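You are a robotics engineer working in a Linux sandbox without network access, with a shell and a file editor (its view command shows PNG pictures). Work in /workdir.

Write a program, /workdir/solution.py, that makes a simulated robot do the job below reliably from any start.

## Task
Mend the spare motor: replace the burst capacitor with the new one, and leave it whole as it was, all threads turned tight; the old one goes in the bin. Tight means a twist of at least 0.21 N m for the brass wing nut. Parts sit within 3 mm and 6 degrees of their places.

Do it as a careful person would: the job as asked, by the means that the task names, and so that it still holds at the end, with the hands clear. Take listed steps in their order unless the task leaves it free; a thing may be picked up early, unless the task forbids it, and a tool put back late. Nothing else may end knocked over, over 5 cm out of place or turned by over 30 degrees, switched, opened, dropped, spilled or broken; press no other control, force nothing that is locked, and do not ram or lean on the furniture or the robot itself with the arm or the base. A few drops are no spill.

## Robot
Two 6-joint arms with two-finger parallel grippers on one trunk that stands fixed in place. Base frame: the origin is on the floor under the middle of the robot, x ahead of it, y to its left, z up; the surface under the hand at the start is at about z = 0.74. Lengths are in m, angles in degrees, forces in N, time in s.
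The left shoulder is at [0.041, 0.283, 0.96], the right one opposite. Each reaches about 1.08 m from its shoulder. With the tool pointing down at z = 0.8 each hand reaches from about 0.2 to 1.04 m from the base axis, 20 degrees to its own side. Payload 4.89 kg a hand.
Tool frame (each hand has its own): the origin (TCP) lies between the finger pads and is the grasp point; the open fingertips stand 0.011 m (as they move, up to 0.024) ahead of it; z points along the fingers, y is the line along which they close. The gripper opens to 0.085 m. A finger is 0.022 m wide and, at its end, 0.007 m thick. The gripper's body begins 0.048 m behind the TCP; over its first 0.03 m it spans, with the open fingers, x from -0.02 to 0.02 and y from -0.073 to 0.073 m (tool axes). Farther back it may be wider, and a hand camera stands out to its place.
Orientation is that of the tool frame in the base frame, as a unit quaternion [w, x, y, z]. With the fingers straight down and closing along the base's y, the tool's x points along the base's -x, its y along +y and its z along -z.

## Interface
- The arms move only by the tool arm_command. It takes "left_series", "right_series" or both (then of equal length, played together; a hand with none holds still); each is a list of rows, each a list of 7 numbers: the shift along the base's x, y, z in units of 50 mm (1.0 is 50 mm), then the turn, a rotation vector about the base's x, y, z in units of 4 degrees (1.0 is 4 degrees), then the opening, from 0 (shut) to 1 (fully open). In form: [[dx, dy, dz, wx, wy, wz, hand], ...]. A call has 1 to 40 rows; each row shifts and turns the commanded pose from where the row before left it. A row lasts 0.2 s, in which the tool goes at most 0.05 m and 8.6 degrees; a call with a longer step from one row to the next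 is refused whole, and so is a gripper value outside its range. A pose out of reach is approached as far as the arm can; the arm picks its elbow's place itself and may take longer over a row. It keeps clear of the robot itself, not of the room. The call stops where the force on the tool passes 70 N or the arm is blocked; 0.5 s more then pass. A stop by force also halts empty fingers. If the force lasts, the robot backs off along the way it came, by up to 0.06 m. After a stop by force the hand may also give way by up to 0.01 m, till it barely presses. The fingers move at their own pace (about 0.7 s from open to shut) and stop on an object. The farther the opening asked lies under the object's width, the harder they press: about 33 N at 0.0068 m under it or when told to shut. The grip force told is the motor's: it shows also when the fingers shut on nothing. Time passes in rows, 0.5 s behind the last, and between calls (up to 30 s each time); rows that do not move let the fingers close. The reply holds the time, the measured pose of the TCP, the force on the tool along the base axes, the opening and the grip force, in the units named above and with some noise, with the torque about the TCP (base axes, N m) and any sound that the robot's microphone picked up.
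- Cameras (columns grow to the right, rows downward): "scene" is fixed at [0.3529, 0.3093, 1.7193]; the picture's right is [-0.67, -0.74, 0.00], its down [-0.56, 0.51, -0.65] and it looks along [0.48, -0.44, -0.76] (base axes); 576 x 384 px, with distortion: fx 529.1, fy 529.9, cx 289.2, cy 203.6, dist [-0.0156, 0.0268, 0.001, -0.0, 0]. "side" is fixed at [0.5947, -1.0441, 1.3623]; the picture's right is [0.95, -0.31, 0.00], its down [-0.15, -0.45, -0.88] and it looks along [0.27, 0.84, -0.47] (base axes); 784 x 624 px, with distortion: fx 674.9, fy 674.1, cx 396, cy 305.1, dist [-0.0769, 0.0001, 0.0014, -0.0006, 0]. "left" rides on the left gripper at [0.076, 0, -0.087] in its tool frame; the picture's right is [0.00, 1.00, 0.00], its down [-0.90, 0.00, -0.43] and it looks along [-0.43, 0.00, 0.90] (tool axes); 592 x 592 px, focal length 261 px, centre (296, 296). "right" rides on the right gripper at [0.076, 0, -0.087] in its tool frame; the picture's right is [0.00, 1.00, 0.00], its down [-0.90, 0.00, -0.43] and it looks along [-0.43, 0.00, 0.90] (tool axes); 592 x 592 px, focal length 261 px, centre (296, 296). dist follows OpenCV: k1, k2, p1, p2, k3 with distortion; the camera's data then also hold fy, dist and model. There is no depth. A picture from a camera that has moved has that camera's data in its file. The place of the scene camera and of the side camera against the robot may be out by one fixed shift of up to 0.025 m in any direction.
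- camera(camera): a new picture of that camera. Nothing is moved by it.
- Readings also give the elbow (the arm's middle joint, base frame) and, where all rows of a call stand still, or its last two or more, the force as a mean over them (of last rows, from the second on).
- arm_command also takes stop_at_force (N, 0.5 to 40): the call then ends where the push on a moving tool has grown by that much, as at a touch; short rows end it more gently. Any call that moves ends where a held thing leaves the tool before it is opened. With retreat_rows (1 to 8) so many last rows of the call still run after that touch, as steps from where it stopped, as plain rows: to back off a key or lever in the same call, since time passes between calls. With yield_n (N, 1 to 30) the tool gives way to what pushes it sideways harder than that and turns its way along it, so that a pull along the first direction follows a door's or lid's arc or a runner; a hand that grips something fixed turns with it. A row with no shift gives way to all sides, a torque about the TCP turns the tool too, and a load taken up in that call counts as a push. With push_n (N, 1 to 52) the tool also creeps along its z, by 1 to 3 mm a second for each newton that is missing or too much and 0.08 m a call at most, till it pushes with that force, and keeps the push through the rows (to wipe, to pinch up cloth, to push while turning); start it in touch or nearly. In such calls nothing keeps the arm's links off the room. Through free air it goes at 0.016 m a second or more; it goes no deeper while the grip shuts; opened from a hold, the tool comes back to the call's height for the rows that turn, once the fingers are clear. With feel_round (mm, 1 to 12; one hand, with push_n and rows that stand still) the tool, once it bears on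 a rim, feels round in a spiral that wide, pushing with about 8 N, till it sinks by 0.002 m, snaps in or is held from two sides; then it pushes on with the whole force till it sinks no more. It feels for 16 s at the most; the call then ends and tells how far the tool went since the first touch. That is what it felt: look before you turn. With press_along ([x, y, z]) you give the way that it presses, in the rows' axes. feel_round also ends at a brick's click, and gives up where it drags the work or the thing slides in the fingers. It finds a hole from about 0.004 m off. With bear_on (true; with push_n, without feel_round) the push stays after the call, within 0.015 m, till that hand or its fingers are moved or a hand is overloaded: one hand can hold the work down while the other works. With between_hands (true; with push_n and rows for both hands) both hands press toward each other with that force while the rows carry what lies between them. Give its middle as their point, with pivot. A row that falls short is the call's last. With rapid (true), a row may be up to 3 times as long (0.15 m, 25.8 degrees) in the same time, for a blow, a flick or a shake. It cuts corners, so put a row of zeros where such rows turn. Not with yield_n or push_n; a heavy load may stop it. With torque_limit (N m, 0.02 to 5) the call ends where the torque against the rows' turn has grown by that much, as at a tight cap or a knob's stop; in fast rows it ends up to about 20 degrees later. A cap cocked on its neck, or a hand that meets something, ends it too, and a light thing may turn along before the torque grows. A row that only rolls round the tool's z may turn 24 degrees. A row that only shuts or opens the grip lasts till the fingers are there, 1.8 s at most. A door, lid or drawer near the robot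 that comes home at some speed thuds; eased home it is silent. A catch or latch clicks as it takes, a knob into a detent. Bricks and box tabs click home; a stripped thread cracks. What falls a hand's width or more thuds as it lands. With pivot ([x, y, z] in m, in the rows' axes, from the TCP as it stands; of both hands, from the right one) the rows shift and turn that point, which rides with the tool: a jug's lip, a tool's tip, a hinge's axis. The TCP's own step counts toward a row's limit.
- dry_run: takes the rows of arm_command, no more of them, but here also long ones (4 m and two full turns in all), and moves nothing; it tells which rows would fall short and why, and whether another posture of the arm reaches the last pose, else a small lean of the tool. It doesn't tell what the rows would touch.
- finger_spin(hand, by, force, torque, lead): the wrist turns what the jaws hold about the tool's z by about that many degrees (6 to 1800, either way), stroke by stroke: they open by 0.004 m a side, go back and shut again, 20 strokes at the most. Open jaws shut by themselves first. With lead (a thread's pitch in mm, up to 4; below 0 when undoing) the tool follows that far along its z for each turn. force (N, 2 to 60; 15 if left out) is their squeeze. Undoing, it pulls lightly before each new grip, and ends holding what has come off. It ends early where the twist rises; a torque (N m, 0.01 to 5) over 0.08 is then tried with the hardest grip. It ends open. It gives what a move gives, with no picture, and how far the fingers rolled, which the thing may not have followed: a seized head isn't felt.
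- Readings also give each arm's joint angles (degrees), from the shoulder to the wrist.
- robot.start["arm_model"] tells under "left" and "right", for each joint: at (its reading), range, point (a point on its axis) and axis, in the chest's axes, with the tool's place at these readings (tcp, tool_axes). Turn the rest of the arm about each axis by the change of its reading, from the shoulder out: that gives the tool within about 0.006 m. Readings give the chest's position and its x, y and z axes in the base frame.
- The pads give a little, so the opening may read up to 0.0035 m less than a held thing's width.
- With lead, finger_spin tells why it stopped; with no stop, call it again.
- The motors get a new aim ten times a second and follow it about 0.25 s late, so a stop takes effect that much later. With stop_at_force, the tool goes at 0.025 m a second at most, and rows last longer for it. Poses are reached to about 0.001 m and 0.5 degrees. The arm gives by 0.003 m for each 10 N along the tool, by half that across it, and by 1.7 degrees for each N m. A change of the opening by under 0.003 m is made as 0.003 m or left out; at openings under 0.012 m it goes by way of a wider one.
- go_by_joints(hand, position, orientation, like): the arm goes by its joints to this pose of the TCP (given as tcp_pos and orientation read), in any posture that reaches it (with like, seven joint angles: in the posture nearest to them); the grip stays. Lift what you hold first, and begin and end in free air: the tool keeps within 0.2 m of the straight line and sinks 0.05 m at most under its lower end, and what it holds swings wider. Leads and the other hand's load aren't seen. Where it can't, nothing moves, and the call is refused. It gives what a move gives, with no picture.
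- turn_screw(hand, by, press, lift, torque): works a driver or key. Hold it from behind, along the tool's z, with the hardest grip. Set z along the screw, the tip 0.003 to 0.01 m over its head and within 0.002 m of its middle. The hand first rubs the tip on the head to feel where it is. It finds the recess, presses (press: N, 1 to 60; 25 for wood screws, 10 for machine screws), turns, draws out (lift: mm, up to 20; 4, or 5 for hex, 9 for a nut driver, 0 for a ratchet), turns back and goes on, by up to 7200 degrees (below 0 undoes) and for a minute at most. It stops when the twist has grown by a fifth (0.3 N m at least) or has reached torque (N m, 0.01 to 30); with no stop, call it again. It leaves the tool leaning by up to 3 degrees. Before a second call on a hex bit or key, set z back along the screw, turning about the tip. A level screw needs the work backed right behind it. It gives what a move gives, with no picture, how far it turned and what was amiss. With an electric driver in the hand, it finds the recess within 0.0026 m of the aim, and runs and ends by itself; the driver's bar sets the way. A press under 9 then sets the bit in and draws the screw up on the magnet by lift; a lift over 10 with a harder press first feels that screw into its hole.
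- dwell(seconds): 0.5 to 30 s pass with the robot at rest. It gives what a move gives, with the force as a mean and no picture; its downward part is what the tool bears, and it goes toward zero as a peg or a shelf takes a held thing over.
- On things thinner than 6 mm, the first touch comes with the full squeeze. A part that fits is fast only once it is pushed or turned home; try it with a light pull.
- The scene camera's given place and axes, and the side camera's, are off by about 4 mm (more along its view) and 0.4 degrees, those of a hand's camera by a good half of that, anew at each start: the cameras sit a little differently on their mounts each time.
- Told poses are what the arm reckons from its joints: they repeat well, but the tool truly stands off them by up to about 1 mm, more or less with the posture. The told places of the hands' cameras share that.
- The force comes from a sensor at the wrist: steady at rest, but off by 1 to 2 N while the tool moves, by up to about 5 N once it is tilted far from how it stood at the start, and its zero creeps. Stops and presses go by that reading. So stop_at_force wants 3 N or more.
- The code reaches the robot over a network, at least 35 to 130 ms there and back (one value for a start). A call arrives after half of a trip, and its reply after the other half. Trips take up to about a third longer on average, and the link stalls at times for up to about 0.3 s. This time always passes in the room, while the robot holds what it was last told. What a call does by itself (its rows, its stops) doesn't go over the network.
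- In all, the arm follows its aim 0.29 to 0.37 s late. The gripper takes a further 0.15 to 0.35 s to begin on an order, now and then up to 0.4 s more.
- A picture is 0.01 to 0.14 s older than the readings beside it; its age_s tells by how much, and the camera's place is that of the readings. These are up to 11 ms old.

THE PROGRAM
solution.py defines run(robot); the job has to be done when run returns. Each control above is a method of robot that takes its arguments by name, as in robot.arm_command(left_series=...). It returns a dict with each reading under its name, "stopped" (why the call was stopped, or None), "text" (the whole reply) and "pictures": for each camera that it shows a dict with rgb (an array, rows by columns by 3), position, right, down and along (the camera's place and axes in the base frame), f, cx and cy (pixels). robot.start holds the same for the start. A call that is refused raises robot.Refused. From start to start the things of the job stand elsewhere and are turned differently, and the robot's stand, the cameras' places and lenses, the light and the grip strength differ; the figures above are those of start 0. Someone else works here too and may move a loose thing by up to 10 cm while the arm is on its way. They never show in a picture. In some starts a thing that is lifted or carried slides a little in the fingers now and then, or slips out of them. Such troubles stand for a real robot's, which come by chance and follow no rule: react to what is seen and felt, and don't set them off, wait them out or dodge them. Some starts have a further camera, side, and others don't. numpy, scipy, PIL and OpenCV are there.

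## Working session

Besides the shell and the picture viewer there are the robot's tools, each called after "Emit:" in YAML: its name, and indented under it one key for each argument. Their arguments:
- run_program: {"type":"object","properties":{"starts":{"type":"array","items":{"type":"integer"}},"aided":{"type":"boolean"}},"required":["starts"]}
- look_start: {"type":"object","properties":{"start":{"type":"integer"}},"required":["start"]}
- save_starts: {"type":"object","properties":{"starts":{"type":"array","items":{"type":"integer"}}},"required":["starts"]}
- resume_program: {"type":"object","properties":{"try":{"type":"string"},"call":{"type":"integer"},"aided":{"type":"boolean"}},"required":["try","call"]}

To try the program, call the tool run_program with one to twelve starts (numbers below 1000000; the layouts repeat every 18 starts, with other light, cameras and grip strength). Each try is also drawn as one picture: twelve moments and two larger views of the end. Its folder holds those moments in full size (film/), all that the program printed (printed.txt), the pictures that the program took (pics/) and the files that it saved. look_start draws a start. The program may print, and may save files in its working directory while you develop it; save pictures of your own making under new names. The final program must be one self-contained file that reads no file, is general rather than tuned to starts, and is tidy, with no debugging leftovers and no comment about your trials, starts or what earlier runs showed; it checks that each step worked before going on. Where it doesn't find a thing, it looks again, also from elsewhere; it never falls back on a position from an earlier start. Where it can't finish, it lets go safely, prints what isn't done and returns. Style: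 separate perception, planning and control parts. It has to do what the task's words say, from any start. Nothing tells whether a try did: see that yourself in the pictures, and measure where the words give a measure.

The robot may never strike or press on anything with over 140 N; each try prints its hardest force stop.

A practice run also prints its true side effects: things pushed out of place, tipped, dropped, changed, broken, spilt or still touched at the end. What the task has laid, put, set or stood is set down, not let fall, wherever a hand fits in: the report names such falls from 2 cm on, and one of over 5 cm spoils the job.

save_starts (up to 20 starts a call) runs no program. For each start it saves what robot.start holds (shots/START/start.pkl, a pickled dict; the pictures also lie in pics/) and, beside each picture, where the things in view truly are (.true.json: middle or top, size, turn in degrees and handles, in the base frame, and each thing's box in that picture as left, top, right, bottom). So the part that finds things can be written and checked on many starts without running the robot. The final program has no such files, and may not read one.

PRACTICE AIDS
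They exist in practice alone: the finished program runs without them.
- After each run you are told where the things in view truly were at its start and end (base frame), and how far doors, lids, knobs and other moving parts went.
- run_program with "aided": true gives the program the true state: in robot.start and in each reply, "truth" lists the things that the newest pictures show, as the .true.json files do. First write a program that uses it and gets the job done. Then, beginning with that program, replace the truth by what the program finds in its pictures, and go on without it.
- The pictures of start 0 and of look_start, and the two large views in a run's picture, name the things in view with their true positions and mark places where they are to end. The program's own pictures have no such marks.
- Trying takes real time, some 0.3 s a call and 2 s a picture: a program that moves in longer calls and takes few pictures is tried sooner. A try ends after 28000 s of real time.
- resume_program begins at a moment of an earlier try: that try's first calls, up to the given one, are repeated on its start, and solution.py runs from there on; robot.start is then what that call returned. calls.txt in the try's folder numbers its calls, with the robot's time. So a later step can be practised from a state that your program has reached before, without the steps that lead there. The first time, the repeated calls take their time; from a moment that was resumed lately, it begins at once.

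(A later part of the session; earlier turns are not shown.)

```bash
cd /workdir && wc -l src/*.py && cat src/d_find.py
```

```text
   232 src/a_base.py
   257 src/b_fit.py
   104 src/c_models.py
   278 src/d_find.py
   507 src/e_plan.py
   152 src/f_hand.py
   275 src/g_work.py
   317 src/h_job.py
  2122 total

# ======================================================================================
# Perception: finding things
# ======================================================================================

def find_mount(view):
    """How the camera really sits on the hand, from where the open fingers show; None if unclear."""
    offsets = grid((6 * MM, 6 * MM, 8 * MM), 0.8 * MM) @ view.tool[:3, :3].T
    scores = edge_match(OPEN_PADS, [view], view.tool, offsets, 1.2, masked=False)
    guess = shift(*offsets[np.argmax(scores)]) @ view.tool
    found, share = fit_edges(OPEN_PADS, [view], guess, (2 * MM,) * 3 + (0.25,) * 3, view.camera, masked=False)
    return inverse(found) @ view.camera if share > 0.55 else None


def find_cast(view):
    """How far a picture of the brown floor and table is off in red and in blue."""
    tone = np.median([view.red[view.clear > 0], view.blue[view.clear > 0]], axis=1)
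    return np.clip(tone - BROWN, -0.15, 0.15)


def middle_of(look):
    return (look.shape.corners.min(0) + look.shape.corners.max(0)) / 2 * (0, 0, 1)


def resting(look, turn, point):
    """The pose of a part that is turned so and rests with its middle over this point."""
    over = apply(turn, middle_of(look))
    return shift(point[0] - over[0], point[1] - over[1], point[2] - apply(turn, look.shape.corners)[:, 2].min()) @ turn


def turned(look, where, turns):
    """Poses turned about the part's middle by each of these rotation vectors."""
    pivot = shift(*apply(where, middle_of(look)))
    return [pivot @ spin(*turn) @ inverse(pivot) @ where for turn in turns]


def turned_about(look, where, span):
    """Poses turned about the vertical, by up to span either way."""
    count = int(min(span, look.period / 2 - 1e-6) / look.turn)
    return turned(look, where, [(0, 0, k * look.turn) for k in range(-count, count + 1)])


def best_of(results):
    """The best of some (pose, score) pairs."""
    return max([(None, 0.0), *results], key=lambda result: result[1])


def likely_places(look, views, guesses, spans, count):
    """The shifts, within these spans, that take the guesses to patches of the part's colour."""
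    step = 2 * look.step
    offsets = grid((*spans, 0), step)
    match = np.max([colour_match(look.shape, look.colour, views, where, offsets)
                    for where in guesses[::len(guesses) // 6 + 1]], 0).reshape(2 * round(spans[0] / step) + 1, -1)
    size = np.ptp(look.shape.corners[:, :2], axis=0).mean()
    peaks = (cv2.GaussianBlur(match, (0, 0), 0.08 * size / step) - cv2.GaussianBlur(match, (0, 0), 0.6 * size / step)).ravel()
    places = []
    while len(places) < count and peaks.max() > 0.08:
        places.append(offsets[np.argmax(peaks)])
        peaks[np.linalg.norm(offsets - places[-1], axis=1) < 0.6 * size] = 0
    return places


def search(look, views, guesses, offsets, slack, axes=None, coarse=1.0):
    """The pose that suits the pictures best, from among the guesses and these shifts of them, and its score.

    slack is for fit_edges, about the part's middle and in the base axes, or else in those given.
    """
    shape, core = look.shape, apply(guesses[0], look.shape.core) + offsets.mean(0)
    views = [view for view in views if view.shows(view.project(core)).mean() > 0.3]
    if not views:
        return None, 0.0
    pixels_per_step = max(look.step * view.focal / np.linalg.norm(view.eye - core.mean(0)) for view in views)
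    blur = coarse * (1.2 if pixels_per_step < 2.4 else 2.0)
    colours = np.array([colour_match(shape, look.colour, views, where, offsets) for where in guesses])
    ranked = []
    for k in np.argsort(-colours.max(1))[:120]:
        likely = colours[k] >= 0.7 * colours.max()
        if likely.any():
            scores = edge_match(shape, views, guesses[k], offsets[likely], blur) * colours[k][likely]
            ranked.append((scores.max(), k, shift(*offsets[likely][np.argmax(scores)]) @ guesses[k]))
    results = []
    for _, _, start in sorted(ranked, reverse=True)[:5]:
        where, share = fit_edges(shape, views, start, slack, pose(apply(start, middle_of(look)), axes), 1.5 * blur)
        results.append((where, share * colour_match(shape, look.colour, views, where, np.zeros((1, 3)))[0]))
    return best_of(results)


def search_level(look, views, guesses, spans, slack, wanted=lambda where: True):
    """As search, for guesses that may be shifted sideways within these spans; wanted may rule out poses."""
    near = 8 * look.step
    places = likely_places(look, views, guesses, spans, 6) if max(spans) > near else []
    around = grid((*np.minimum(spans, near), 0), look.step)
    results = [search(look, views, guesses, around + offset, slack) for offset in [np.zeros(3), *places]]
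    return best_of((where, score) for where, score in results if score and wanted(where))


def turned_to_key(views, capacitor):
    """The capacitor's pose, turned about its axis to where its dark key rib and its tabs show.

    Also tells by how much that is likelier than the opposite way round.
    """
    tabs = CAPACITOR_SHAPE.solids[2:]
    rib = np.array([(-0.0248, 0, z) for z in np.linspace(0.007, 0.023, 5)])
    options = np.array([capacitor @ spin(z=yaw) for yaw in np.arange(0, 360, 2.0)])
    votes = np.zeros(len(options))
    for view in views:
        eyes = [apply(inverse(where), view.eye) for where in options]
        pixels = view.project(np.array([apply(where, rib) for where in options]))
        facing = np.array([-(eye[0] + 0.0225) / np.hypot(eye[0] + 0.0225, eye[1]) for eye in eyes])
        level = sample(view.level, pixels)
        darker = np.minimum(np.roll(level, 9, 0), np.roll(level, -9, 0)) - level
        votes += np.clip(2 * facing, 0, 1) * (np.clip(darker / 0.25 - 0.7, -0.7, 2) * view.shows(pixels)).mean(1)
        for k, (where, eye) in enumerate(zip(options, eyes)):
            pixels, normals = edge_pixels(view, np.vstack([tab.edges_from(eye) for tab in tabs]), where)
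            votes[k] += 2 * (edge_strength(view.contrast(pixels, normals, 0.7), 0.7) * view.shows(pixels)).mean()
    best = np.argmax(votes)
    return options[best], votes[best] - np.roll(votes, len(votes) // 2 - best + 2)[:5].max()


def is_clean(view, capacitor):
    """Whether a capacitor plainly has no rust round its collar, which may be at either end if it lies."""
    tones = []
    for ring in (circle(0.0225, z) for z in ((0.072, 0.016) if tilt(capacitor) > 65 else (0.072,))):
        sight, pixels = apply(inverse(capacitor), view.eye) - ring, view.project(apply(capacitor, ring))
        shown = ((sight * ring)[:, :2].sum(1) > 0.005 * np.linalg.norm(sight, axis=1)) & (view.shows(pixels) > 0.9)
        tones.append(np.median(sample(view.red - view.blue, pixels)[shown]) if shown.any() else np.inf)
    return max(tones) < 0.28


def turned_to_mark(look, view, where):
    """A part's pose, turned about to where its mark shows, from a picture of that side or the opposite one."""
    near, far = sorted((where, where @ look.mark.flip), key=lambda option: -apply(inverse(option), view.eye) @ look.mark.normal)
    return near if look.mark.shows(view, near) else far


def find_unit(views):
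    """The unit's pose, from its hood, anywhere in front of the robot; None if it does not show."""
    guesses = turned_about(HOOD_LOOK, shift(0.75, 0, TABLE_HEIGHT + HOOD_SEAT), 60)
    hood, score = search_level(HOOD_LOOK, views, guesses, (0.3, 0.6), (5 * MM, 5 * MM, 5 * MM, 0, 0, 3))
    return raised(hood, -HOOD_SEAT) if score > 0.37 else None


def adjusted(thing, views, span, turn, rise=0.0):
    """A thing's pose, if it is still within a small span, turn and rise of where it was; else None."""
    look = thing.look
    offsets = grid((span, span, rise), look.step)
    slack = (2 * MM, 2 * MM, rise / 2, 0, 0, min(turn / 2, 4))
    where, score = search(look, views, turned_about(look, thing.pose, turn), offsets, slack)
    return where if score > 0.27 else None


def on_its_seat(thing, views):
    """The pose and score of a thing that sits on its seat, all the way down or not."""
    look, depth = thing.look, thing.part.depth
    offsets = grid((look.step, look.step, depth / 2), look.step) + (0, 0, depth / 2)
    guesses = turned_about(look, thing.home, 180 if thing.part is NUT else 0)
    return search(look, views, guesses, offsets, (MM, MM, 2 * MM, 0, 0, 4 if thing.part is NUT else 1))


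def attitudes(thing, fallen):
    """The ways in which a loose thing may be turned: as it is set down, or after a fall."""
    look = thing.look
    if thing.part is TERMINAL:
        yaws, rolls, pitches = ((range(-60, 61, 20), range(-90, 91, 18), range(-90, 55, 18)) if fallen
                                else ((0, -20, 20), (0, -15, 15), range(-60, 31, 15)))
        return [spin(z=heading(thing.pose) + yaw) @ spin(roll, pitch)
                for yaw in yaws for roll in rolls for pitch in pitches if np.hypot(roll, pitch) <= 100]
    if not fallen:
        return turned_about(look, np.eye(4), 180)
    return [spin(z=yaw) @ turn for turn in look.falls for yaw in np.arange(0, 360, min(1.5 * look.turn, 8))]


def find_loose(thing, views, bench, centre, spans, fallen=False):
    """The pose and score of a thing that rests on the table or another level surface, about that centre."""
    look = thing.look
    sway = look.sway if fallen or thing.astray or thing.part is TERMINAL else 0
    slack = (3 * MM, 3 * MM, 0.7 * MM if sway else 0.3 * MM, sway, sway, 5)
    turns = attitudes(thing, fallen)
    results = []
    for level in bench.levels(thing, centre, spans) if turns else ():
        guesses = [resting(look, turn, (*centre[:2], level)) for turn in turns]
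        results.append(search_level(look, views, guesses, spans, slack, lambda where: bench.can_rest(thing, where, level)))
    return best_of(results)


def find_leaning(capacitor, views, bench, centre, spans):
    """The pose and score of a capacitor that leans on something, at any angle."""
    look, slack = capacitor.look, (5 * MM, 5 * MM, 5 * MM, 10, 10, 10)
    guesses = [shift(*centre[:2], bench.table_z + 0.06) @ spin(z=yaw) @ spin(y=lean) @ shift(*-middle_of(look))
               for lean in range(12, 91, 12) for yaw in np.linspace(0, 360, round(30 * np.sin(np.radians(lean))), False)]
    places = likely_places(look, views, guesses, spans, 4) if max(spans) > 0.03 else [np.zeros(3)]
    results = [search(look, views, guesses, grid((0.025, 0.025, 0.035), 5 * MM) + offset, slack, coarse=1.7) for offset in places]
    return best_of((where, score) for where, score in results if score and bench.has_room(capacitor, where))


def find_aslant(thing, views, bench, centre, spans, seated):
    """The pose and score of a thing that has caught on the board's edge, or about the pose seated on its seat."""
    look, slack = thing.look, (5 * MM, 5 * MM, 5 * MM, 10, 10, 5)
    results = [find_leaning(thing, views, bench, centre, spans)] if thing.part is CAPACITOR else []
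    roughs = [seated, best_of(results)[0]]
    for fall in [np.eye(4), *look.falls]:
        guesses = [resting(look, spin(z=yaw) @ fall, (*centre[:2], bench.table_z + BOARD_TOP / 2)) for yaw in range(0, 360, 6)]
        roughs.append(search_level(look, views, guesses, spans, slack, lambda where: bench.has_room(thing, where))[0])
    for rough in (rough for rough in roughs if rough is not None):
        guesses = turned(look, rough, grid((16, 16, 8), 8))
        results.append(search(look, views, guesses, grid((4 * look.step,) * 3, 2 * look.step), slack))
    where, score = best_of(results)
    if thing.part is CAPACITOR and where is not None and tilt(where) > 30:
        end_on = max(views, key=lambda view: abs((apply(inverse(where), view.eye) - middle_of(look))[2]))
        where = turned_to_mark(look, end_on, where)
    return where, score


def find(thing, views, bench, centre, spans):
    """Where a thing is, within these spans of the centre; None if it does not show there."""
    results, seated = [find_loose(thing, views, bench, centre, spans)], None
    if bench.seat_is_open(thing) and (np.abs(place(thing.home) - centre)[:2] < np.add(spans, 0.02)).all():
        results.append(on_its_seat(thing, views))
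        seated = results[-1][0]
    if thing.astray or best_of(results)[1] < 0.45:
        where, score = find_loose(thing, views, bench, centre, spans, fallen=True)
        results.append((where, score - 0.03))
    if thing.astray and thing.part in (HOOD, CAPACITOR) and best_of(results)[1] < 0.52:
        where, score = find_aslant(thing, views, bench, centre, spans, seated)
        results.append((where, score - 0.03))
    where, score = best_of(results)
    return where if score > 0.3 else None


def held(load, view):
    """How a load lies in the fingers now. It can sink between the pads, and a tall one shows a swing."""
    look, part, axes = load.thing.look, load.thing.part, view.tool[:3, :3]
    guesses = turned_about(look, view.tool @ load.grip, 24 if part is NUT else 0)
    swing, roll = 12 if part in (HOOD, CAPACITOR) else 0, 0 if part is TERMINAL else 3
    where, score = search(look, [view], guesses, np.zeros((1, 3)), (0.15 * MM, 0.1 * MM, 0.3 * MM, 0, 0, roll), axes)
    pads = view.tool @ shift(z=part.grip_depth)
    swings = [pads @ spin(y=angle) @ inverse(pads) @ guess for angle in range(-swing, swing + 1, 2) for guess in guesses]
    sinks = np.outer(np.arange(-2, 15) * MM, axes @ (-axes[2] * (1, 0, 1)))
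    slid, slid_score = search(look, [view], swings, sinks, (0.15 * MM, 0.1 * MM, MM, 0, swing / 12, roll), axes)
    if slid_score > 1.15 * score + 0.03:
        where, score = slid, slid_score
    return inverse(view.tool) @ where if score > 0.22 else load.grip


class FreeTable:
    """A map of the bare table top around the unit, up to the table's front edge.

    back is the foot of whatever stands behind it on the right.
    """

    CELL = 5 * MM

    def __init__(self, views, unit):
        self.corner = unit @ shift(-0.35, -0.6)
        rows, columns = np.mgrid[:100, :240]
        points = apply(self.corner, np.dstack([rows, columns, 0 * rows]) * self.CELL)
        before_board = (rows >= 44) & (rows < 58) & (np.abs(columns - 120) < 80)
        wood, steps, seen = (np.zeros(rows.shape) for _ in range(3))
        for view in views:
            pixels = view.project(points)
            shown = view.shows(pixels) > 0.9
            if shown[before_board].mean() > 0.2:
                tone = np.dstack([cv2.medianBlur(sample(image, pixels), 3) for image in (view.red, view.blue, view.level)])
                wood += shown & (np.abs(tone - np.median(tone[before_board & shown], axis=0)) < (0.06, 0.07, 0.7)).all(-1)
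                both = shown & np.roll(shown, 2, 0)
                steps += both * (np.abs(tone - np.roll(tone, 2, 0)).clip(0, (0.03, 0.03, 0.2)) @ (2, 2, 1))
                seen += both
        steps /= np.maximum(seen, 1)
        lines = [row + slope * (columns[0] - 120) for row in range(3, 52) for slope in np.arange(-0.6, 0.6, 0.005)]
        front = max(lines, key=lambda line: steps[np.rint(line).clip(0, 99).astype(int), columns[0]].mean())
        bare = np.pad((wood > 0) & (rows > front - 1), 1)
        self.distance = cv2.distanceTransform(bare.astype(np.uint8), cv2.DIST_L2, 5)[1:-1, 1:-1] * self.CELL
        self.back = self.corner @ shift(x=np.median((rows * (self.distance > 0))[:, 20:76].max(0)) * self.CELL, y=0.1)

    def room(self, points):
        """How far the points keep from the border of the bare table, at the least."""
        cells = apply(inverse(self.corner), points)[:, 1::-1] / self.CELL
        return float(sample(self.distance, cells).min()) - self.CELL
```

```bash
cd /workdir && cat src/g_work.py
```

```text
# ======================================================================================
# Control: looking for things, taking and placing them
# ======================================================================================

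class Worker:
    """Handles the things on the bench, with one hand at a time."""

    def __init__(self, robot):
        self.hands = {side: Hand(robot, side) for side in ("left", "right")}
        self.reaches = {side: hand.reach for side, hand in self.hands.items()}
        self.hand = self.hands["right"]
        self.bench = None

    # ---- getting about ----

    def use(self, side):
        """Make this the working hand, with the other one out of its way."""
        if side != self.hand.side:
            self.withdraw()
            self.hand = self.hands[side]
        return self.hand

    def use_nearest(self, point):
        return self.use(max(self.reaches, key=lambda side: self.reaches[side].spare(tool_down(point))))

    def withdraw(self):
        goal = rest_pose(self.hand.reach)
        if gap(self.hand.pose, goal)[0] > 0.02:
            self.travel(goal)

    def travel(self, goal, opening=FULL_OPENING):
        """Take the hand, and its load if it has one, to a pose in free air; by feel if the way is tight."""
        hand = self.hand
        if gap(hand.aim, hand.pose)[0] > 1.2 * MM:
            hand.aim = hand.pose
        if self.bench is None:
            return hand.go(goal, stride=0.04)
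        stops, is_wide = self.bench.route(hand.reach, hand.aim, goal, hand.width if hand.load else max(opening, hand.opening), hand.load)
        if not hand.load:
            hand.opening = opening
        guard = {} if is_wide and not hand.has_bumped else {"stop_at_force": 20}
        hand.go(*stops, stride=0.025 if hand.load else 0.04, last_stride=0.012, **guard)

    # ---- looking ----

    def calibrate(self):
        """Measure the working hand's colour cast and how its camera sits, against other backgrounds if need be."""
        hand = self.hand
        for yaw in (0, 30, -30):
            self.travel(rest_pose(hand.reach, 0) @ spin(z=yaw))
            view = hand.look()
            hand.cast, mount = hand.cast + find_cast(view), find_mount(view)
            if mount is not None:
                hand.mount = mount
                return

    def views_of(self, point, distance, yaws, aside=12.0):
        """Pictures of a point, with the hand turned to each of these yaws."""
        hand, views = self.use_nearest(point), []
        for yaw in yaws:
            self.travel((self.bench.viewpoint if self.bench else viewpoint)(hand.reach, point, distance, yaw, aside))
            views.append(hand.look())
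        return views

    def overview(self, yaw=0.0):
        """Pictures of the table around the unit, from high up."""
        spots = ((-0.04, -0.27, 0), (-0.08, -0.08, 0), (-0.08, 0.16, 0), (-0.02, 0.32, 0))
        return [view for spot in apply(self.bench.unit, spots) for view in self.views_of(spot, 0.44, [yaw], 18)]

    def look_around(self, thing):
        """Find a thing roughly, anywhere on the table."""
        for yaw in (0, 60, -60):
            where = find(thing, self.overview(yaw), self.bench, place(self.bench.unit), (0.3, 0.55))
            if where is not None:
                return where
        raise Trouble(f"the {thing.name} is not to be seen")

    def examine(self, thing):
        """Measure a thing's pose from close by; if it is not where it was, look farther afield."""
        for _ in range(3):
            if thing.pose is None:
                thing.pose = self.look_around(thing)
            top = apply(thing.pose, middle_of(thing.look)) + (0, 0, 0.4 * thing.part.blocks[0].high[2])
            yaws = (-70 * thing.side, 0) if thing.part is TERMINAL else (60, -60)
            views = self.views_of(top, 0.19, yaws, 0 if thing.part is NUT and thing.at_home else 12)
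            where = find(thing, views, self.bench, top, (0.015, 0.015))
            if where is not None:
                thing.pose = where
                return self.tell_sides_apart(thing)
            where = find(thing, views, self.bench, top, (0.13, 0.13))
            thing.pose = self.look_around(thing) if where is None else where
        raise Trouble(f"the {thing.name} does not show clearly")

    def tell_sides_apart(self, thing):
        """If a loose thing has its mark on a side, look at that side to learn which way round it is."""
        mark = thing.look.mark
        if mark is None or thing.at_home:
            return
        x, y, z = thing.pose[:3, :3] @ mark.normal
        if abs(z) < 0.4:
            yaw = wrap(np.degrees(np.arctan2(y, x)), 180)
            view, = self.views_of(apply(thing.pose, middle_of(thing.look)), 0.22, [yaw], -6)
            thing.pose = turned_to_mark(thing.look, view, thing.pose)

    def check_seated(self, thing):
        self.examine(thing)
        if not thing.is_seated:
            raise Trouble(f"the {thing.name} is not down on its seat")

    # ---- taking ----

    def take(self, thing, goals):
        """Grip a thing so that it can go to one of the goals, (cost, pose) pairs. Returns that goal."""
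        plan = self.bench.choose_grasp(self.reaches, thing, goals)
        if plan is None:
            raise Trouble(f"no hand can take the {thing.name} there")
        side, grasp, goal = plan
        self.grip(thing, side, grasp)
        return goal

    def grip(self, thing, side, grasp, pinch=False):
        """Close a hand on a thing, after a last look from just above it. A pinch takes it just as it lies."""
        hand, part = self.use(side), thing.part
        where = thing.pose if pinch else gripped_pose(thing)
        self.travel(hand.reach.eased(backed_off(where @ grasp, part.hover)), part.opening)
        thing.astray = True
        if not (thing.at_home and part in (TERMINAL, CAPACITOR)):
            seen = adjusted(thing, [hand.look()], 4 * MM, 6)
            if seen is None:
                raise Trouble(f"the {thing.name} is not where it was")
            thing.pose = seen
        where = thing.pose if pinch else gripped_pose(thing)
        hand.go(hand.reach.eased(backed_off(where @ grasp, 0.02), 2 * MM))
        hand.creep(where @ grasp, 6)
        if clearance(hand_skin(part.opening), [where @ grasp], self.bench.ground) < 3 * MM:
            hand.lower(5 * MM)
        hand.set_jaws(0)
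        if hand.is_empty or not (pinch or hand.holds(part)):
            hand.set_jaws(part.opening)
            raise Trouble(f"the jaws missed the {thing.name}")
        grip = inverse(hand.pose) @ where
        hand.carry(thing, shift(y=-(grip @ grasp)[1, 3]) @ grip)
        thing.astray = False

    def lift(self):
        """Draw the load straight up until it is free."""
        hand, thing = self.hand, self.hand.load.thing
        goal = hand.reach.eased(raised(hand.aim, self.bench.lift(thing, thing.pose)), MM)
        for _ in range(3):
            hand.go(goal, stride=4 * MM)
            if goal[2, 3] - hand.pose[2, 3] < 3 * MM:
                return
            hand.aim = hand.pose
        raise Trouble(f"the {thing.name} does not come free")

    # ---- placing ----

    def lead_over(self, route, goal):
        """Carry a terminal along a route for its lead, to a pose of the hand; if it is held askew, with the fingers down."""
        hand = self.hand
        if tilt(hand.load.grip) > 155 and gap(hand.pose, goal)[1] < 45:
            return hand.go(*(hand.reach.eased(hand.tool_for(where)) for where in route), goal)
        yaw = lean_and_yaw(hand.pose)[1]
        hand.go(*(hand.reach.eased(tool_down(apply(where, (0, 0, 0.036)), yaw)) for where in route))
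        self.travel(goal)

    def bring(self, where, height):
        """Carry the load to that height over a pose. Returns a picture taken there."""
        hand, thing = self.hand, self.hand.load.thing
        above = hand.reach.eased(raised(hand.tool_for(where), height + 8 * MM))
        if thing.part is TERMINAL:
            self.lead_over(self.bench.lead_route(thing, where), above)
        else:
            self.travel(above)
        view, grip = hand.look(), hand.load.grip
        hand.carry(thing, held(hand.load, view))
        if has_slid(grip, hand.load) and np.isinf(self.bench.grasp_cost(hand.reach, thing, inverse(hand.load.grip), where)):
            raise Trouble(f"the {thing.name} slid in the fingers")
        hand.creep(raised(hand.tool_for(where), height))
        return view

    def let_go(self):
        thing, self.hand.load = self.hand.load.thing, None
        self.hand.set_jaws(thing.part.opening)
        self.hand.back_off()

    def set_down(self, where, by_feel=0.015):
        """Put the load there, going the last of the way down by feel."""
        thing = self.hand.load.thing
        self.bring(where, by_feel)
        if not self.hand.lower(by_feel + 0.017):
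            raise Trouble(f"the {thing.name} did not come down on its place")
        self.let_go()
        thing.pose, thing.astray = raised(thing.pose, where[2, 3] - thing.pose[2, 3]), tilt(where) > 1

    def park(self, by_feel=0.015):
        """Set the load down on a free place, as nearly upright as the hand can turn it."""
        thing, grip = self.hand.load
        where = self.bench.free_place(self.hand.reach, thing, inverse(grip))[1]
        if where is None:
            raise Trouble(f"there is no free place for the {thing.name}")
        self.set_down(where, by_feel)

    def move_aside(self, thing):
        """Take a thing as it lies, and park it; if it is hemmed in, its neighbour goes first."""
        plan, neighbour = self.bench.choose_pinch(self.reaches, thing), self.bench.neighbour(thing)
        if plan is None and neighbour:
            self.examine(neighbour)
            self.carry_off(neighbour, self.bench.choose_pinch(self.reaches, neighbour))
            self.examine(thing)
            plan = self.bench.choose_pinch(self.reaches, thing)
        self.carry_off(thing, plan)

    def carry_off(self, thing, plan):
        if plan is None:
            raise Trouble(f"no hand can get at the {thing.name}")
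        self.grip(thing, *plan, pinch=True)
        self.lift()
        self.park()

    def make_ready(self, thing, goals):
        """Examine a thing, and see to it that it stands where a hand can take it to one of the goals."""
        for _ in range(5):
            self.examine(thing)
            if thing.at_home or not thing.has_fallen and self.bench.choose_grasp(self.reaches, thing, goals):
                return
            self.move_aside(thing)
        raise Trouble(f"the {thing.name} does not stay upright")

    def insert(self, seat, force, turns=(0, 0, 0)):
        """Lower the load onto its seat, feeling for the way in; each new try is turned as given."""
        hand, thing = self.hand, self.hand.load.thing
        for turn in turns:
            self.lift()
            self.bring(seat @ spin(z=turn), thing.part.depth + 5 * MM)
            hand.lower(thing.height + 3 * MM, force)
            if not thing.has_entered:
                hand.press(8, feel=4 * MM)
                hand.lower(thing.height + 3 * MM, force)
            if thing.has_entered:
                return
        raise Trouble(f"the {thing.name} did not find its seat")

    # ---- after a trouble ----

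    def recover(self):
        """Get the working hand empty and into free air, setting down what it still holds."""
        hand = self.hand
        hand.aim = hand.pose
        if not hand.load:
            return hand.back_off()
        thing = hand.load.thing
        if hand.is_empty:
            thing.pose, thing.astray, hand.load = self.bench.beneath(thing), True, None
            hand.back_off()
        elif not hand.holds(thing.part) and hand.lower(6 * MM):    # it fell, and the jaws caught its top where it stands
            self.let_go()
            thing.pose, thing.astray = self.bench.beneath(thing), True
        elif thing.has_entered:
            self.let_go()
        else:
            self.lift()
            hand.carry(thing, held(hand.load, hand.look()))
            self.park(by_feel=0.045)

    def leave(self):
        """Take the hand clear; a load that found no place is first lowered onto what is beneath it."""
        if self.hand.load and not self.hand.is_empty:
            self.hand.lower(self.hand.pose[2, 3] - self.bench.table_z)
            self.let_go()
        else:
            self.recover()
        self.withdraw()
```

```bash
cd /workdir && cat src/h_job.py
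```

```text
# ======================================================================================
# Control: the job
# ======================================================================================

TIGHTENING_TWIST = 0.36     # N m; the nuts need 0.21
ATTEMPTS = 8


class Job(Worker):
    def __init__(self, robot):
        super().__init__(robot)
        self.nuts, self.terminals = {}, {}
        self.hood = self.old = self.new = self.bin = None

    def steps(self):
        """What is to be done, in order, as (description, action) pairs."""
        return [("find the motor", self.find_motor),
                ("find the new capacitor and the bin", self.survey),
                ("take off the right wing nut", lambda: self.remove_nut(self.nuts["right"])),
                ("take off the left wing nut", lambda: self.remove_nut(self.nuts["left"])),
                ("take off the hood", self.remove_hood),
                ("pull the right terminal", lambda: self.unplug(self.terminals["right"])),
                ("pull the left terminal", lambda: self.unplug(self.terminals["left"])),
                ("put the burst capacitor in the bin", self.scrap_old),
                ("seat the new capacitor", self.seat_new),
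                ("push on the right terminal", lambda: self.plug(self.terminals["right"])),
                ("push on the left terminal", lambda: self.plug(self.terminals["left"])),
                ("put the hood back", self.fit_hood),
                ("tighten the right wing nut", lambda: self.fit_nut(self.nuts["right"])),
                ("tighten the left wing nut", lambda: self.fit_nut(self.nuts["left"])),
                ("check that both wing nuts stay tight", self.go_round)]

    # ---- taking stock ----

    def find_motor(self):
        self.bench, views = None, []
        for side in self.hands:
            self.use(side)
            self.calibrate()
        for x, y in ((0.75, 0.12), (0.7, 0.35), (0.55, 0.15)):
            for side in (-1, 1):
                views += self.views_of((x, side * y, TABLE_HEIGHT + NUT_SEAT), 0.42, [0], 18)
            unit = find_unit(views)
            if unit is not None:
                break
        else:
            raise Trouble("the motor is not to be seen")
        self.set_up(unit)
        views = self.views_of(apply(self.hood.pose, (0, 0, 0.04)), 0.2, (60, -60, 0))
        hood = adjusted(self.hood, views, 8 * MM, 4, rise=8 * MM)
        if hood is None:
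            raise Trouble("the hood does not show clearly")
        self.set_up(raised(hood, -HOOD_SEAT))

    def set_up(self, unit):
        """Model the bench with the unit at this pose and all its parts fitted."""
        for name, side, look in (("right", -1, GREEN_TERMINAL_LOOK), ("left", 1, BLACK_TERMINAL_LOOK)):
            self.nuts[name] = Thing(f"{name} wing nut", NUT, NUT_LOOK, unit @ shift(0, side * STUD_Y, NUT_SEAT), side)
            self.terminals[name] = Thing(f"{name} terminal", TERMINAL, look, unit @ shift(0, side * TAB_Y, TERMINAL_SEAT), side)
        self.hood = Thing("hood", HOOD, HOOD_LOOK, unit @ shift(z=HOOD_SEAT))
        self.old = Thing("burst capacitor", CAPACITOR, OLD_CAPACITOR_LOOK, unit @ shift(z=CAPACITOR_SEAT))
        self.new = Thing("new capacitor", CAPACITOR, NEW_CAPACITOR_LOOK)
        self.new.home = self.old.home
        self.bin = Thing("bin", BIN, BIN_LOOK)
        self.bench = Bench(unit, [*self.nuts.values(), *self.terminals.values(), self.hood, self.old, self.new, self.bin])

    def survey(self):
        views = self.overview()
        self.bench.free_table = FreeTable(views, self.bench.unit)
        for thing in (self.bin, self.new):
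            thing.pose = find(thing, views, self.bench, place(self.bench.unit), (0.3, 0.55))
            self.examine(thing)

    def examine(self, thing):
        """As for any thing; but a stray capacitor counts as the burst one only if it is rusty."""
        super().examine(thing)
        if thing is self.old and not thing.at_home and not self.bench.in_bin(thing.pose):
            view, = self.views_of(apply(thing.pose, middle_of(thing.look)), 0.22, [0], -6)
            if is_clean(view, thing.pose):
                thing.pose, self.new.pose, self.new.astray = self.new.pose, thing.pose, True
                raise Trouble("the capacitor that was found is the new one")

    # ---- the wing nuts ----

    def take_on_stud(self, nut):
        """Grip a nut on its stud, rather too low than too high, so that the pads cover its hub."""
        nut.pose = raised(nut.pose, -np.clip(nut.height, 0, 2 * MM))
        self.take(nut, [(0, nut.pose)])

    def regrip_nut(self, foot, back):
        """Open, turn the wrist back, and grip the nut again, whose foot is at that point."""
        hand, grasp = self.hand, next(NUT.grasps())[1]
        hand.load = Load(hand.load.thing, shift(z=hand.load.grip[2, 3]) @ FINGERS_DOWN)
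        hand.play([NUT.opening, *hand.rolled(back)])
        hand.aim, hand.load = hand.pose, Load(hand.load.thing, inverse(grasp))
        hand.play([upright(foot, lean_and_yaw(hand.aim)[1]) @ grasp, None, 0.0], 1)
        if not hand.holds(NUT):
            raise Trouble(f"the jaws missed the {hand.load.thing.name}")

    def unscrew(self):
        """Undo the held nut by half turns until it comes free."""
        hand, nut = self.hand, self.hand.load.thing
        foot = place(nut.pose)
        for stroke in range(30):
            before = place(nut.pose)
            angle = 180 if stroke else max(90 - hand.reach.roll(hand.pose), 5)
            hand.play(hand.rolled(angle, pitch=THREAD_PITCH), 1)
            foot[2] += angle / 360 * THREAD_PITCH
            if stroke in (1, 2):
                foot[:2] = (before + place(nut.pose))[:2] / 2
                nut.home = pose((*foot[:2], nut.home[2, 3]), nut.home[:3, :3])
            free = foot[2] - nut.home[2, 3] > 3.5 * MM and hand.comes_free()
            if not hand.holds(NUT):
                self.let_go()
                raise Trouble(f"the {nut.name} slid in the fingers")
            if free:
                return
            self.regrip_nut(foot, -180)
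        raise Trouble(f"the {nut.name} does not come off")

    def run_down(self):
        """Turn the held nut down its stud by half turns until it bears on the hood."""
        hand, nut = self.hand, self.hand.load.thing
        foot = place(nut.pose)
        for stroke in range(30):
            before = place(nut.pose)
            angle = -180 if stroke else min(-80 - hand.reach.roll(hand.pose), -5)
            push = {"push_n": 5} if stroke < 2 else {}
            if hand.play(hand.rolled(angle, 15, THREAD_PITCH), 1, torque_limit=0.12, **push):
                break
            if stroke < 2 and angle < -170:
                foot[:2] = (before + place(nut.pose))[:2] / 2
            if stroke == 3 and hand.comes_free():
                self.lift()
                raise Trouble(f"the {nut.name} does not take its thread")
            foot[2] = (foot[2] + angle / 360 * THREAD_PITCH + nut.pose[2, 3]) / 2
            self.regrip_nut(foot, 180)
        if nut.height > 4 * MM:
            raise Trouble(f"the {nut.name} does not run down")

    def tighten(self):
        """Turn the held nut in small steps until it is tight; tells False if it runs freely instead."""
        hand, twists = self.hand, [0.0]
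        while len(twists) < 15 or (len(twists) < 80 and max(twists[-15:]) > 0.12):
            if hand.reach.roll(hand.pose) < -160:
                self.regrip_nut(place(hand.load.thing.pose), 180)
            hand.play(hand.rolled(-3 if twists[-1] < 0.25 else -1.5), 3)
            twists.append(hand.twist)
            if np.mean(twists[-2:]) >= TIGHTENING_TWIST:
                return True
        return False

    def remove_nut(self, nut):
        self.examine(nut)
        if nut.at_home:
            self.take_on_stud(nut)
            self.unscrew()
            self.lift()
            self.park()
        elif not self.bench.is_on_table(nut):
            self.move_aside(nut)

    def fit_nut(self, nut):
        goals = [(abs(yaw) / 90, nut.home @ spin(z=yaw)) for yaw in range(-120, 121, 30)]
        self.make_ready(nut, goals)
        if nut.has_entered:
            self.take_on_stud(nut)
        else:
            self.take(nut, goals)
            hand, grip = self.hand, self.hand.load.grip
            yaw = hand.reach.bearing(tool_down(place(nut.home))) + 100
            self.insert(nut.home @ spin(z=yaw - lean_and_yaw(hand.tool_for(nut.home))[1]), 4)
            if has_slid(grip, hand.load) or not hand.holds(NUT):
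                raise Trouble(f"the {nut.name} slid in the fingers")
            hand.press(5)
            self.run_down()
        for _ in range(3):
            if self.tighten():
                self.let_go()
                return self.check_seated(nut)
            self.run_down()
        raise Trouble(f"the {nut.name} does not get tight")

    def go_round(self):
        """Tightening one nut eases the other, so go over them in turn until one hardly gives."""
        for nut in 3 * list(self.nuts.values()):
            before = heading(nut.pose)
            self.fit_nut(nut)
            if abs(wrap(heading(nut.pose) - before, 180)) < 8:
                return
        raise Trouble("the wing nuts do not stay tight")

    # ---- the hood ----

    def remove_hood(self):
        hood = self.hood
        self.examine(hood)
        if hood.at_home:
            self.take(hood, [(0, hood.pose)])
            if hood.is_seated:
                hood.home = upright((*place(hood.pose)[:2], hood.home[2, 3]), heading(hood.pose))
            self.lift()
            self.park()
        elif not self.bench.is_on_table(hood):
            self.move_aside(hood)

    def fit_hood(self):
        hood = self.hood
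        self.make_ready(hood, [(0, hood.home)])
        if not hood.is_seated:
            self.insert(self.take(hood, [(0, hood.home)]), 6)
            self.let_go()
            self.check_seated(hood)

    # ---- the terminals ----

    def unplug(self, terminal):
        places = self.bench.board_places(terminal)
        if terminal.astray or not terminal.at_home:
            self.make_ready(terminal, places)
        if min(gap(terminal.pose, where)[0] for _, where in places) < 0.02:
            return
        if self.bench.choose_grasp(self.reaches, terminal, places) is None:
            self.examine(self.new)
            self.move_aside(self.new)
        where = self.take(terminal, places)
        self.lift()
        self.set_down(where)

    def plug(self, terminal):
        terminal.home = self.new.pose @ shift(0, terminal.side * TAB_Y, TERMINAL_SEAT - CAPACITOR_SEAT)
        if terminal.astray or not terminal.at_home:
            self.make_ready(terminal, [(0, terminal.home)])
        seat = self.take(terminal, [(0, terminal.home)])
        self.hand.heard.clear()
        self.insert(seat, 4)
        for force in (20, 30, 40, 50):
            self.hand.press(force)
            if "snap" in self.hand.heard:
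                return self.let_go()
        raise Trouble(f"the {terminal.name} did not snap home")

    # ---- the capacitors ----

    def scrap_old(self):
        old, bench = self.old, self.bench
        self.examine(self.bin)
        if old.astray or not old.at_home:
            self.examine(old)
        if bench.in_bin(old.pose):
            return
        if not old.at_home:
            self.make_ready(old, bin_places(self.bin.pose))
        where = self.take(old, bin_places(self.bin.pose))
        self.lift()
        view = self.bring(where, bench.lift(old, where))
        view.mask(apply(view.tool @ self.hand.load.grip, old.look.shape.corners))
        seen = find(self.bin, [view], bench, place(self.bin.pose), (0.12, 0.12))
        if seen is None:
            raise Trouble("the bin is not where it was")
        self.bin.pose = seen
        where = bench.choose_goal(self.hand.reach, old, inverse(self.hand.load.grip), bin_places(seen))[1]
        if where is None:
            raise Trouble("the bin is out of this hand's reach")
        self.set_down(where)
        self.examine(old)
        if not bench.in_bin(old.pose):
            raise Trouble("the burst capacitor is not in the bin")

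    def find_key(self):
        """Measure which way the new capacitor's key points."""
        new, views = self.new, []
        for yaws in ((-110, 0, 110), (140, 55, -55)):
            views += self.views_of(apply(new.pose, middle_of(new.look)), 0.22, yaws, 0)
            where = adjusted(new, views, 3 * MM, 0)
            if where is None:
                raise Trouble("the new capacitor is not where it was")
            where, sureness = turned_to_key(views, where)
            new.pose = fit_edges(new.look.shape, views, where, (MM, MM, 0, 0, 0, 3))[0]
            if sureness > 0.7:
                break

    def seat_new(self):
        new = self.new
        self.make_ready(new, [(0, new.home)])
        if not new.is_seated:
            if not new.at_home:
                self.find_key()
            self.insert(self.take(new, [(0, new.home)]), 8, (0, 0, 4, -4, 8, -8))
            self.let_go()
            self.check_seated(new)


def attempt(job, action, troubles):
    """Try an action a few times, clearing up in between. Returns the last trouble if it never works."""
    last = None
    for _ in range(ATTEMPTS):
        try:
            if last:
                job.recover()
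            action()
            return None
        except troubles as trouble:
            last = trouble
    return last


def run(robot):
    job, troubles = Job(robot), (Trouble, robot.Refused)
    steps = job.steps()
    for number, (_, action) in enumerate(steps):
        trouble = attempt(job, action, troubles)
        if trouble:
            print(f"Stopped because {trouble}. Not done: {'; '.join(text for text, _ in steps[number:])}.")
            attempt(job, job.recover, troubles)
            break
    attempt(job, job.leave, troubles)
```

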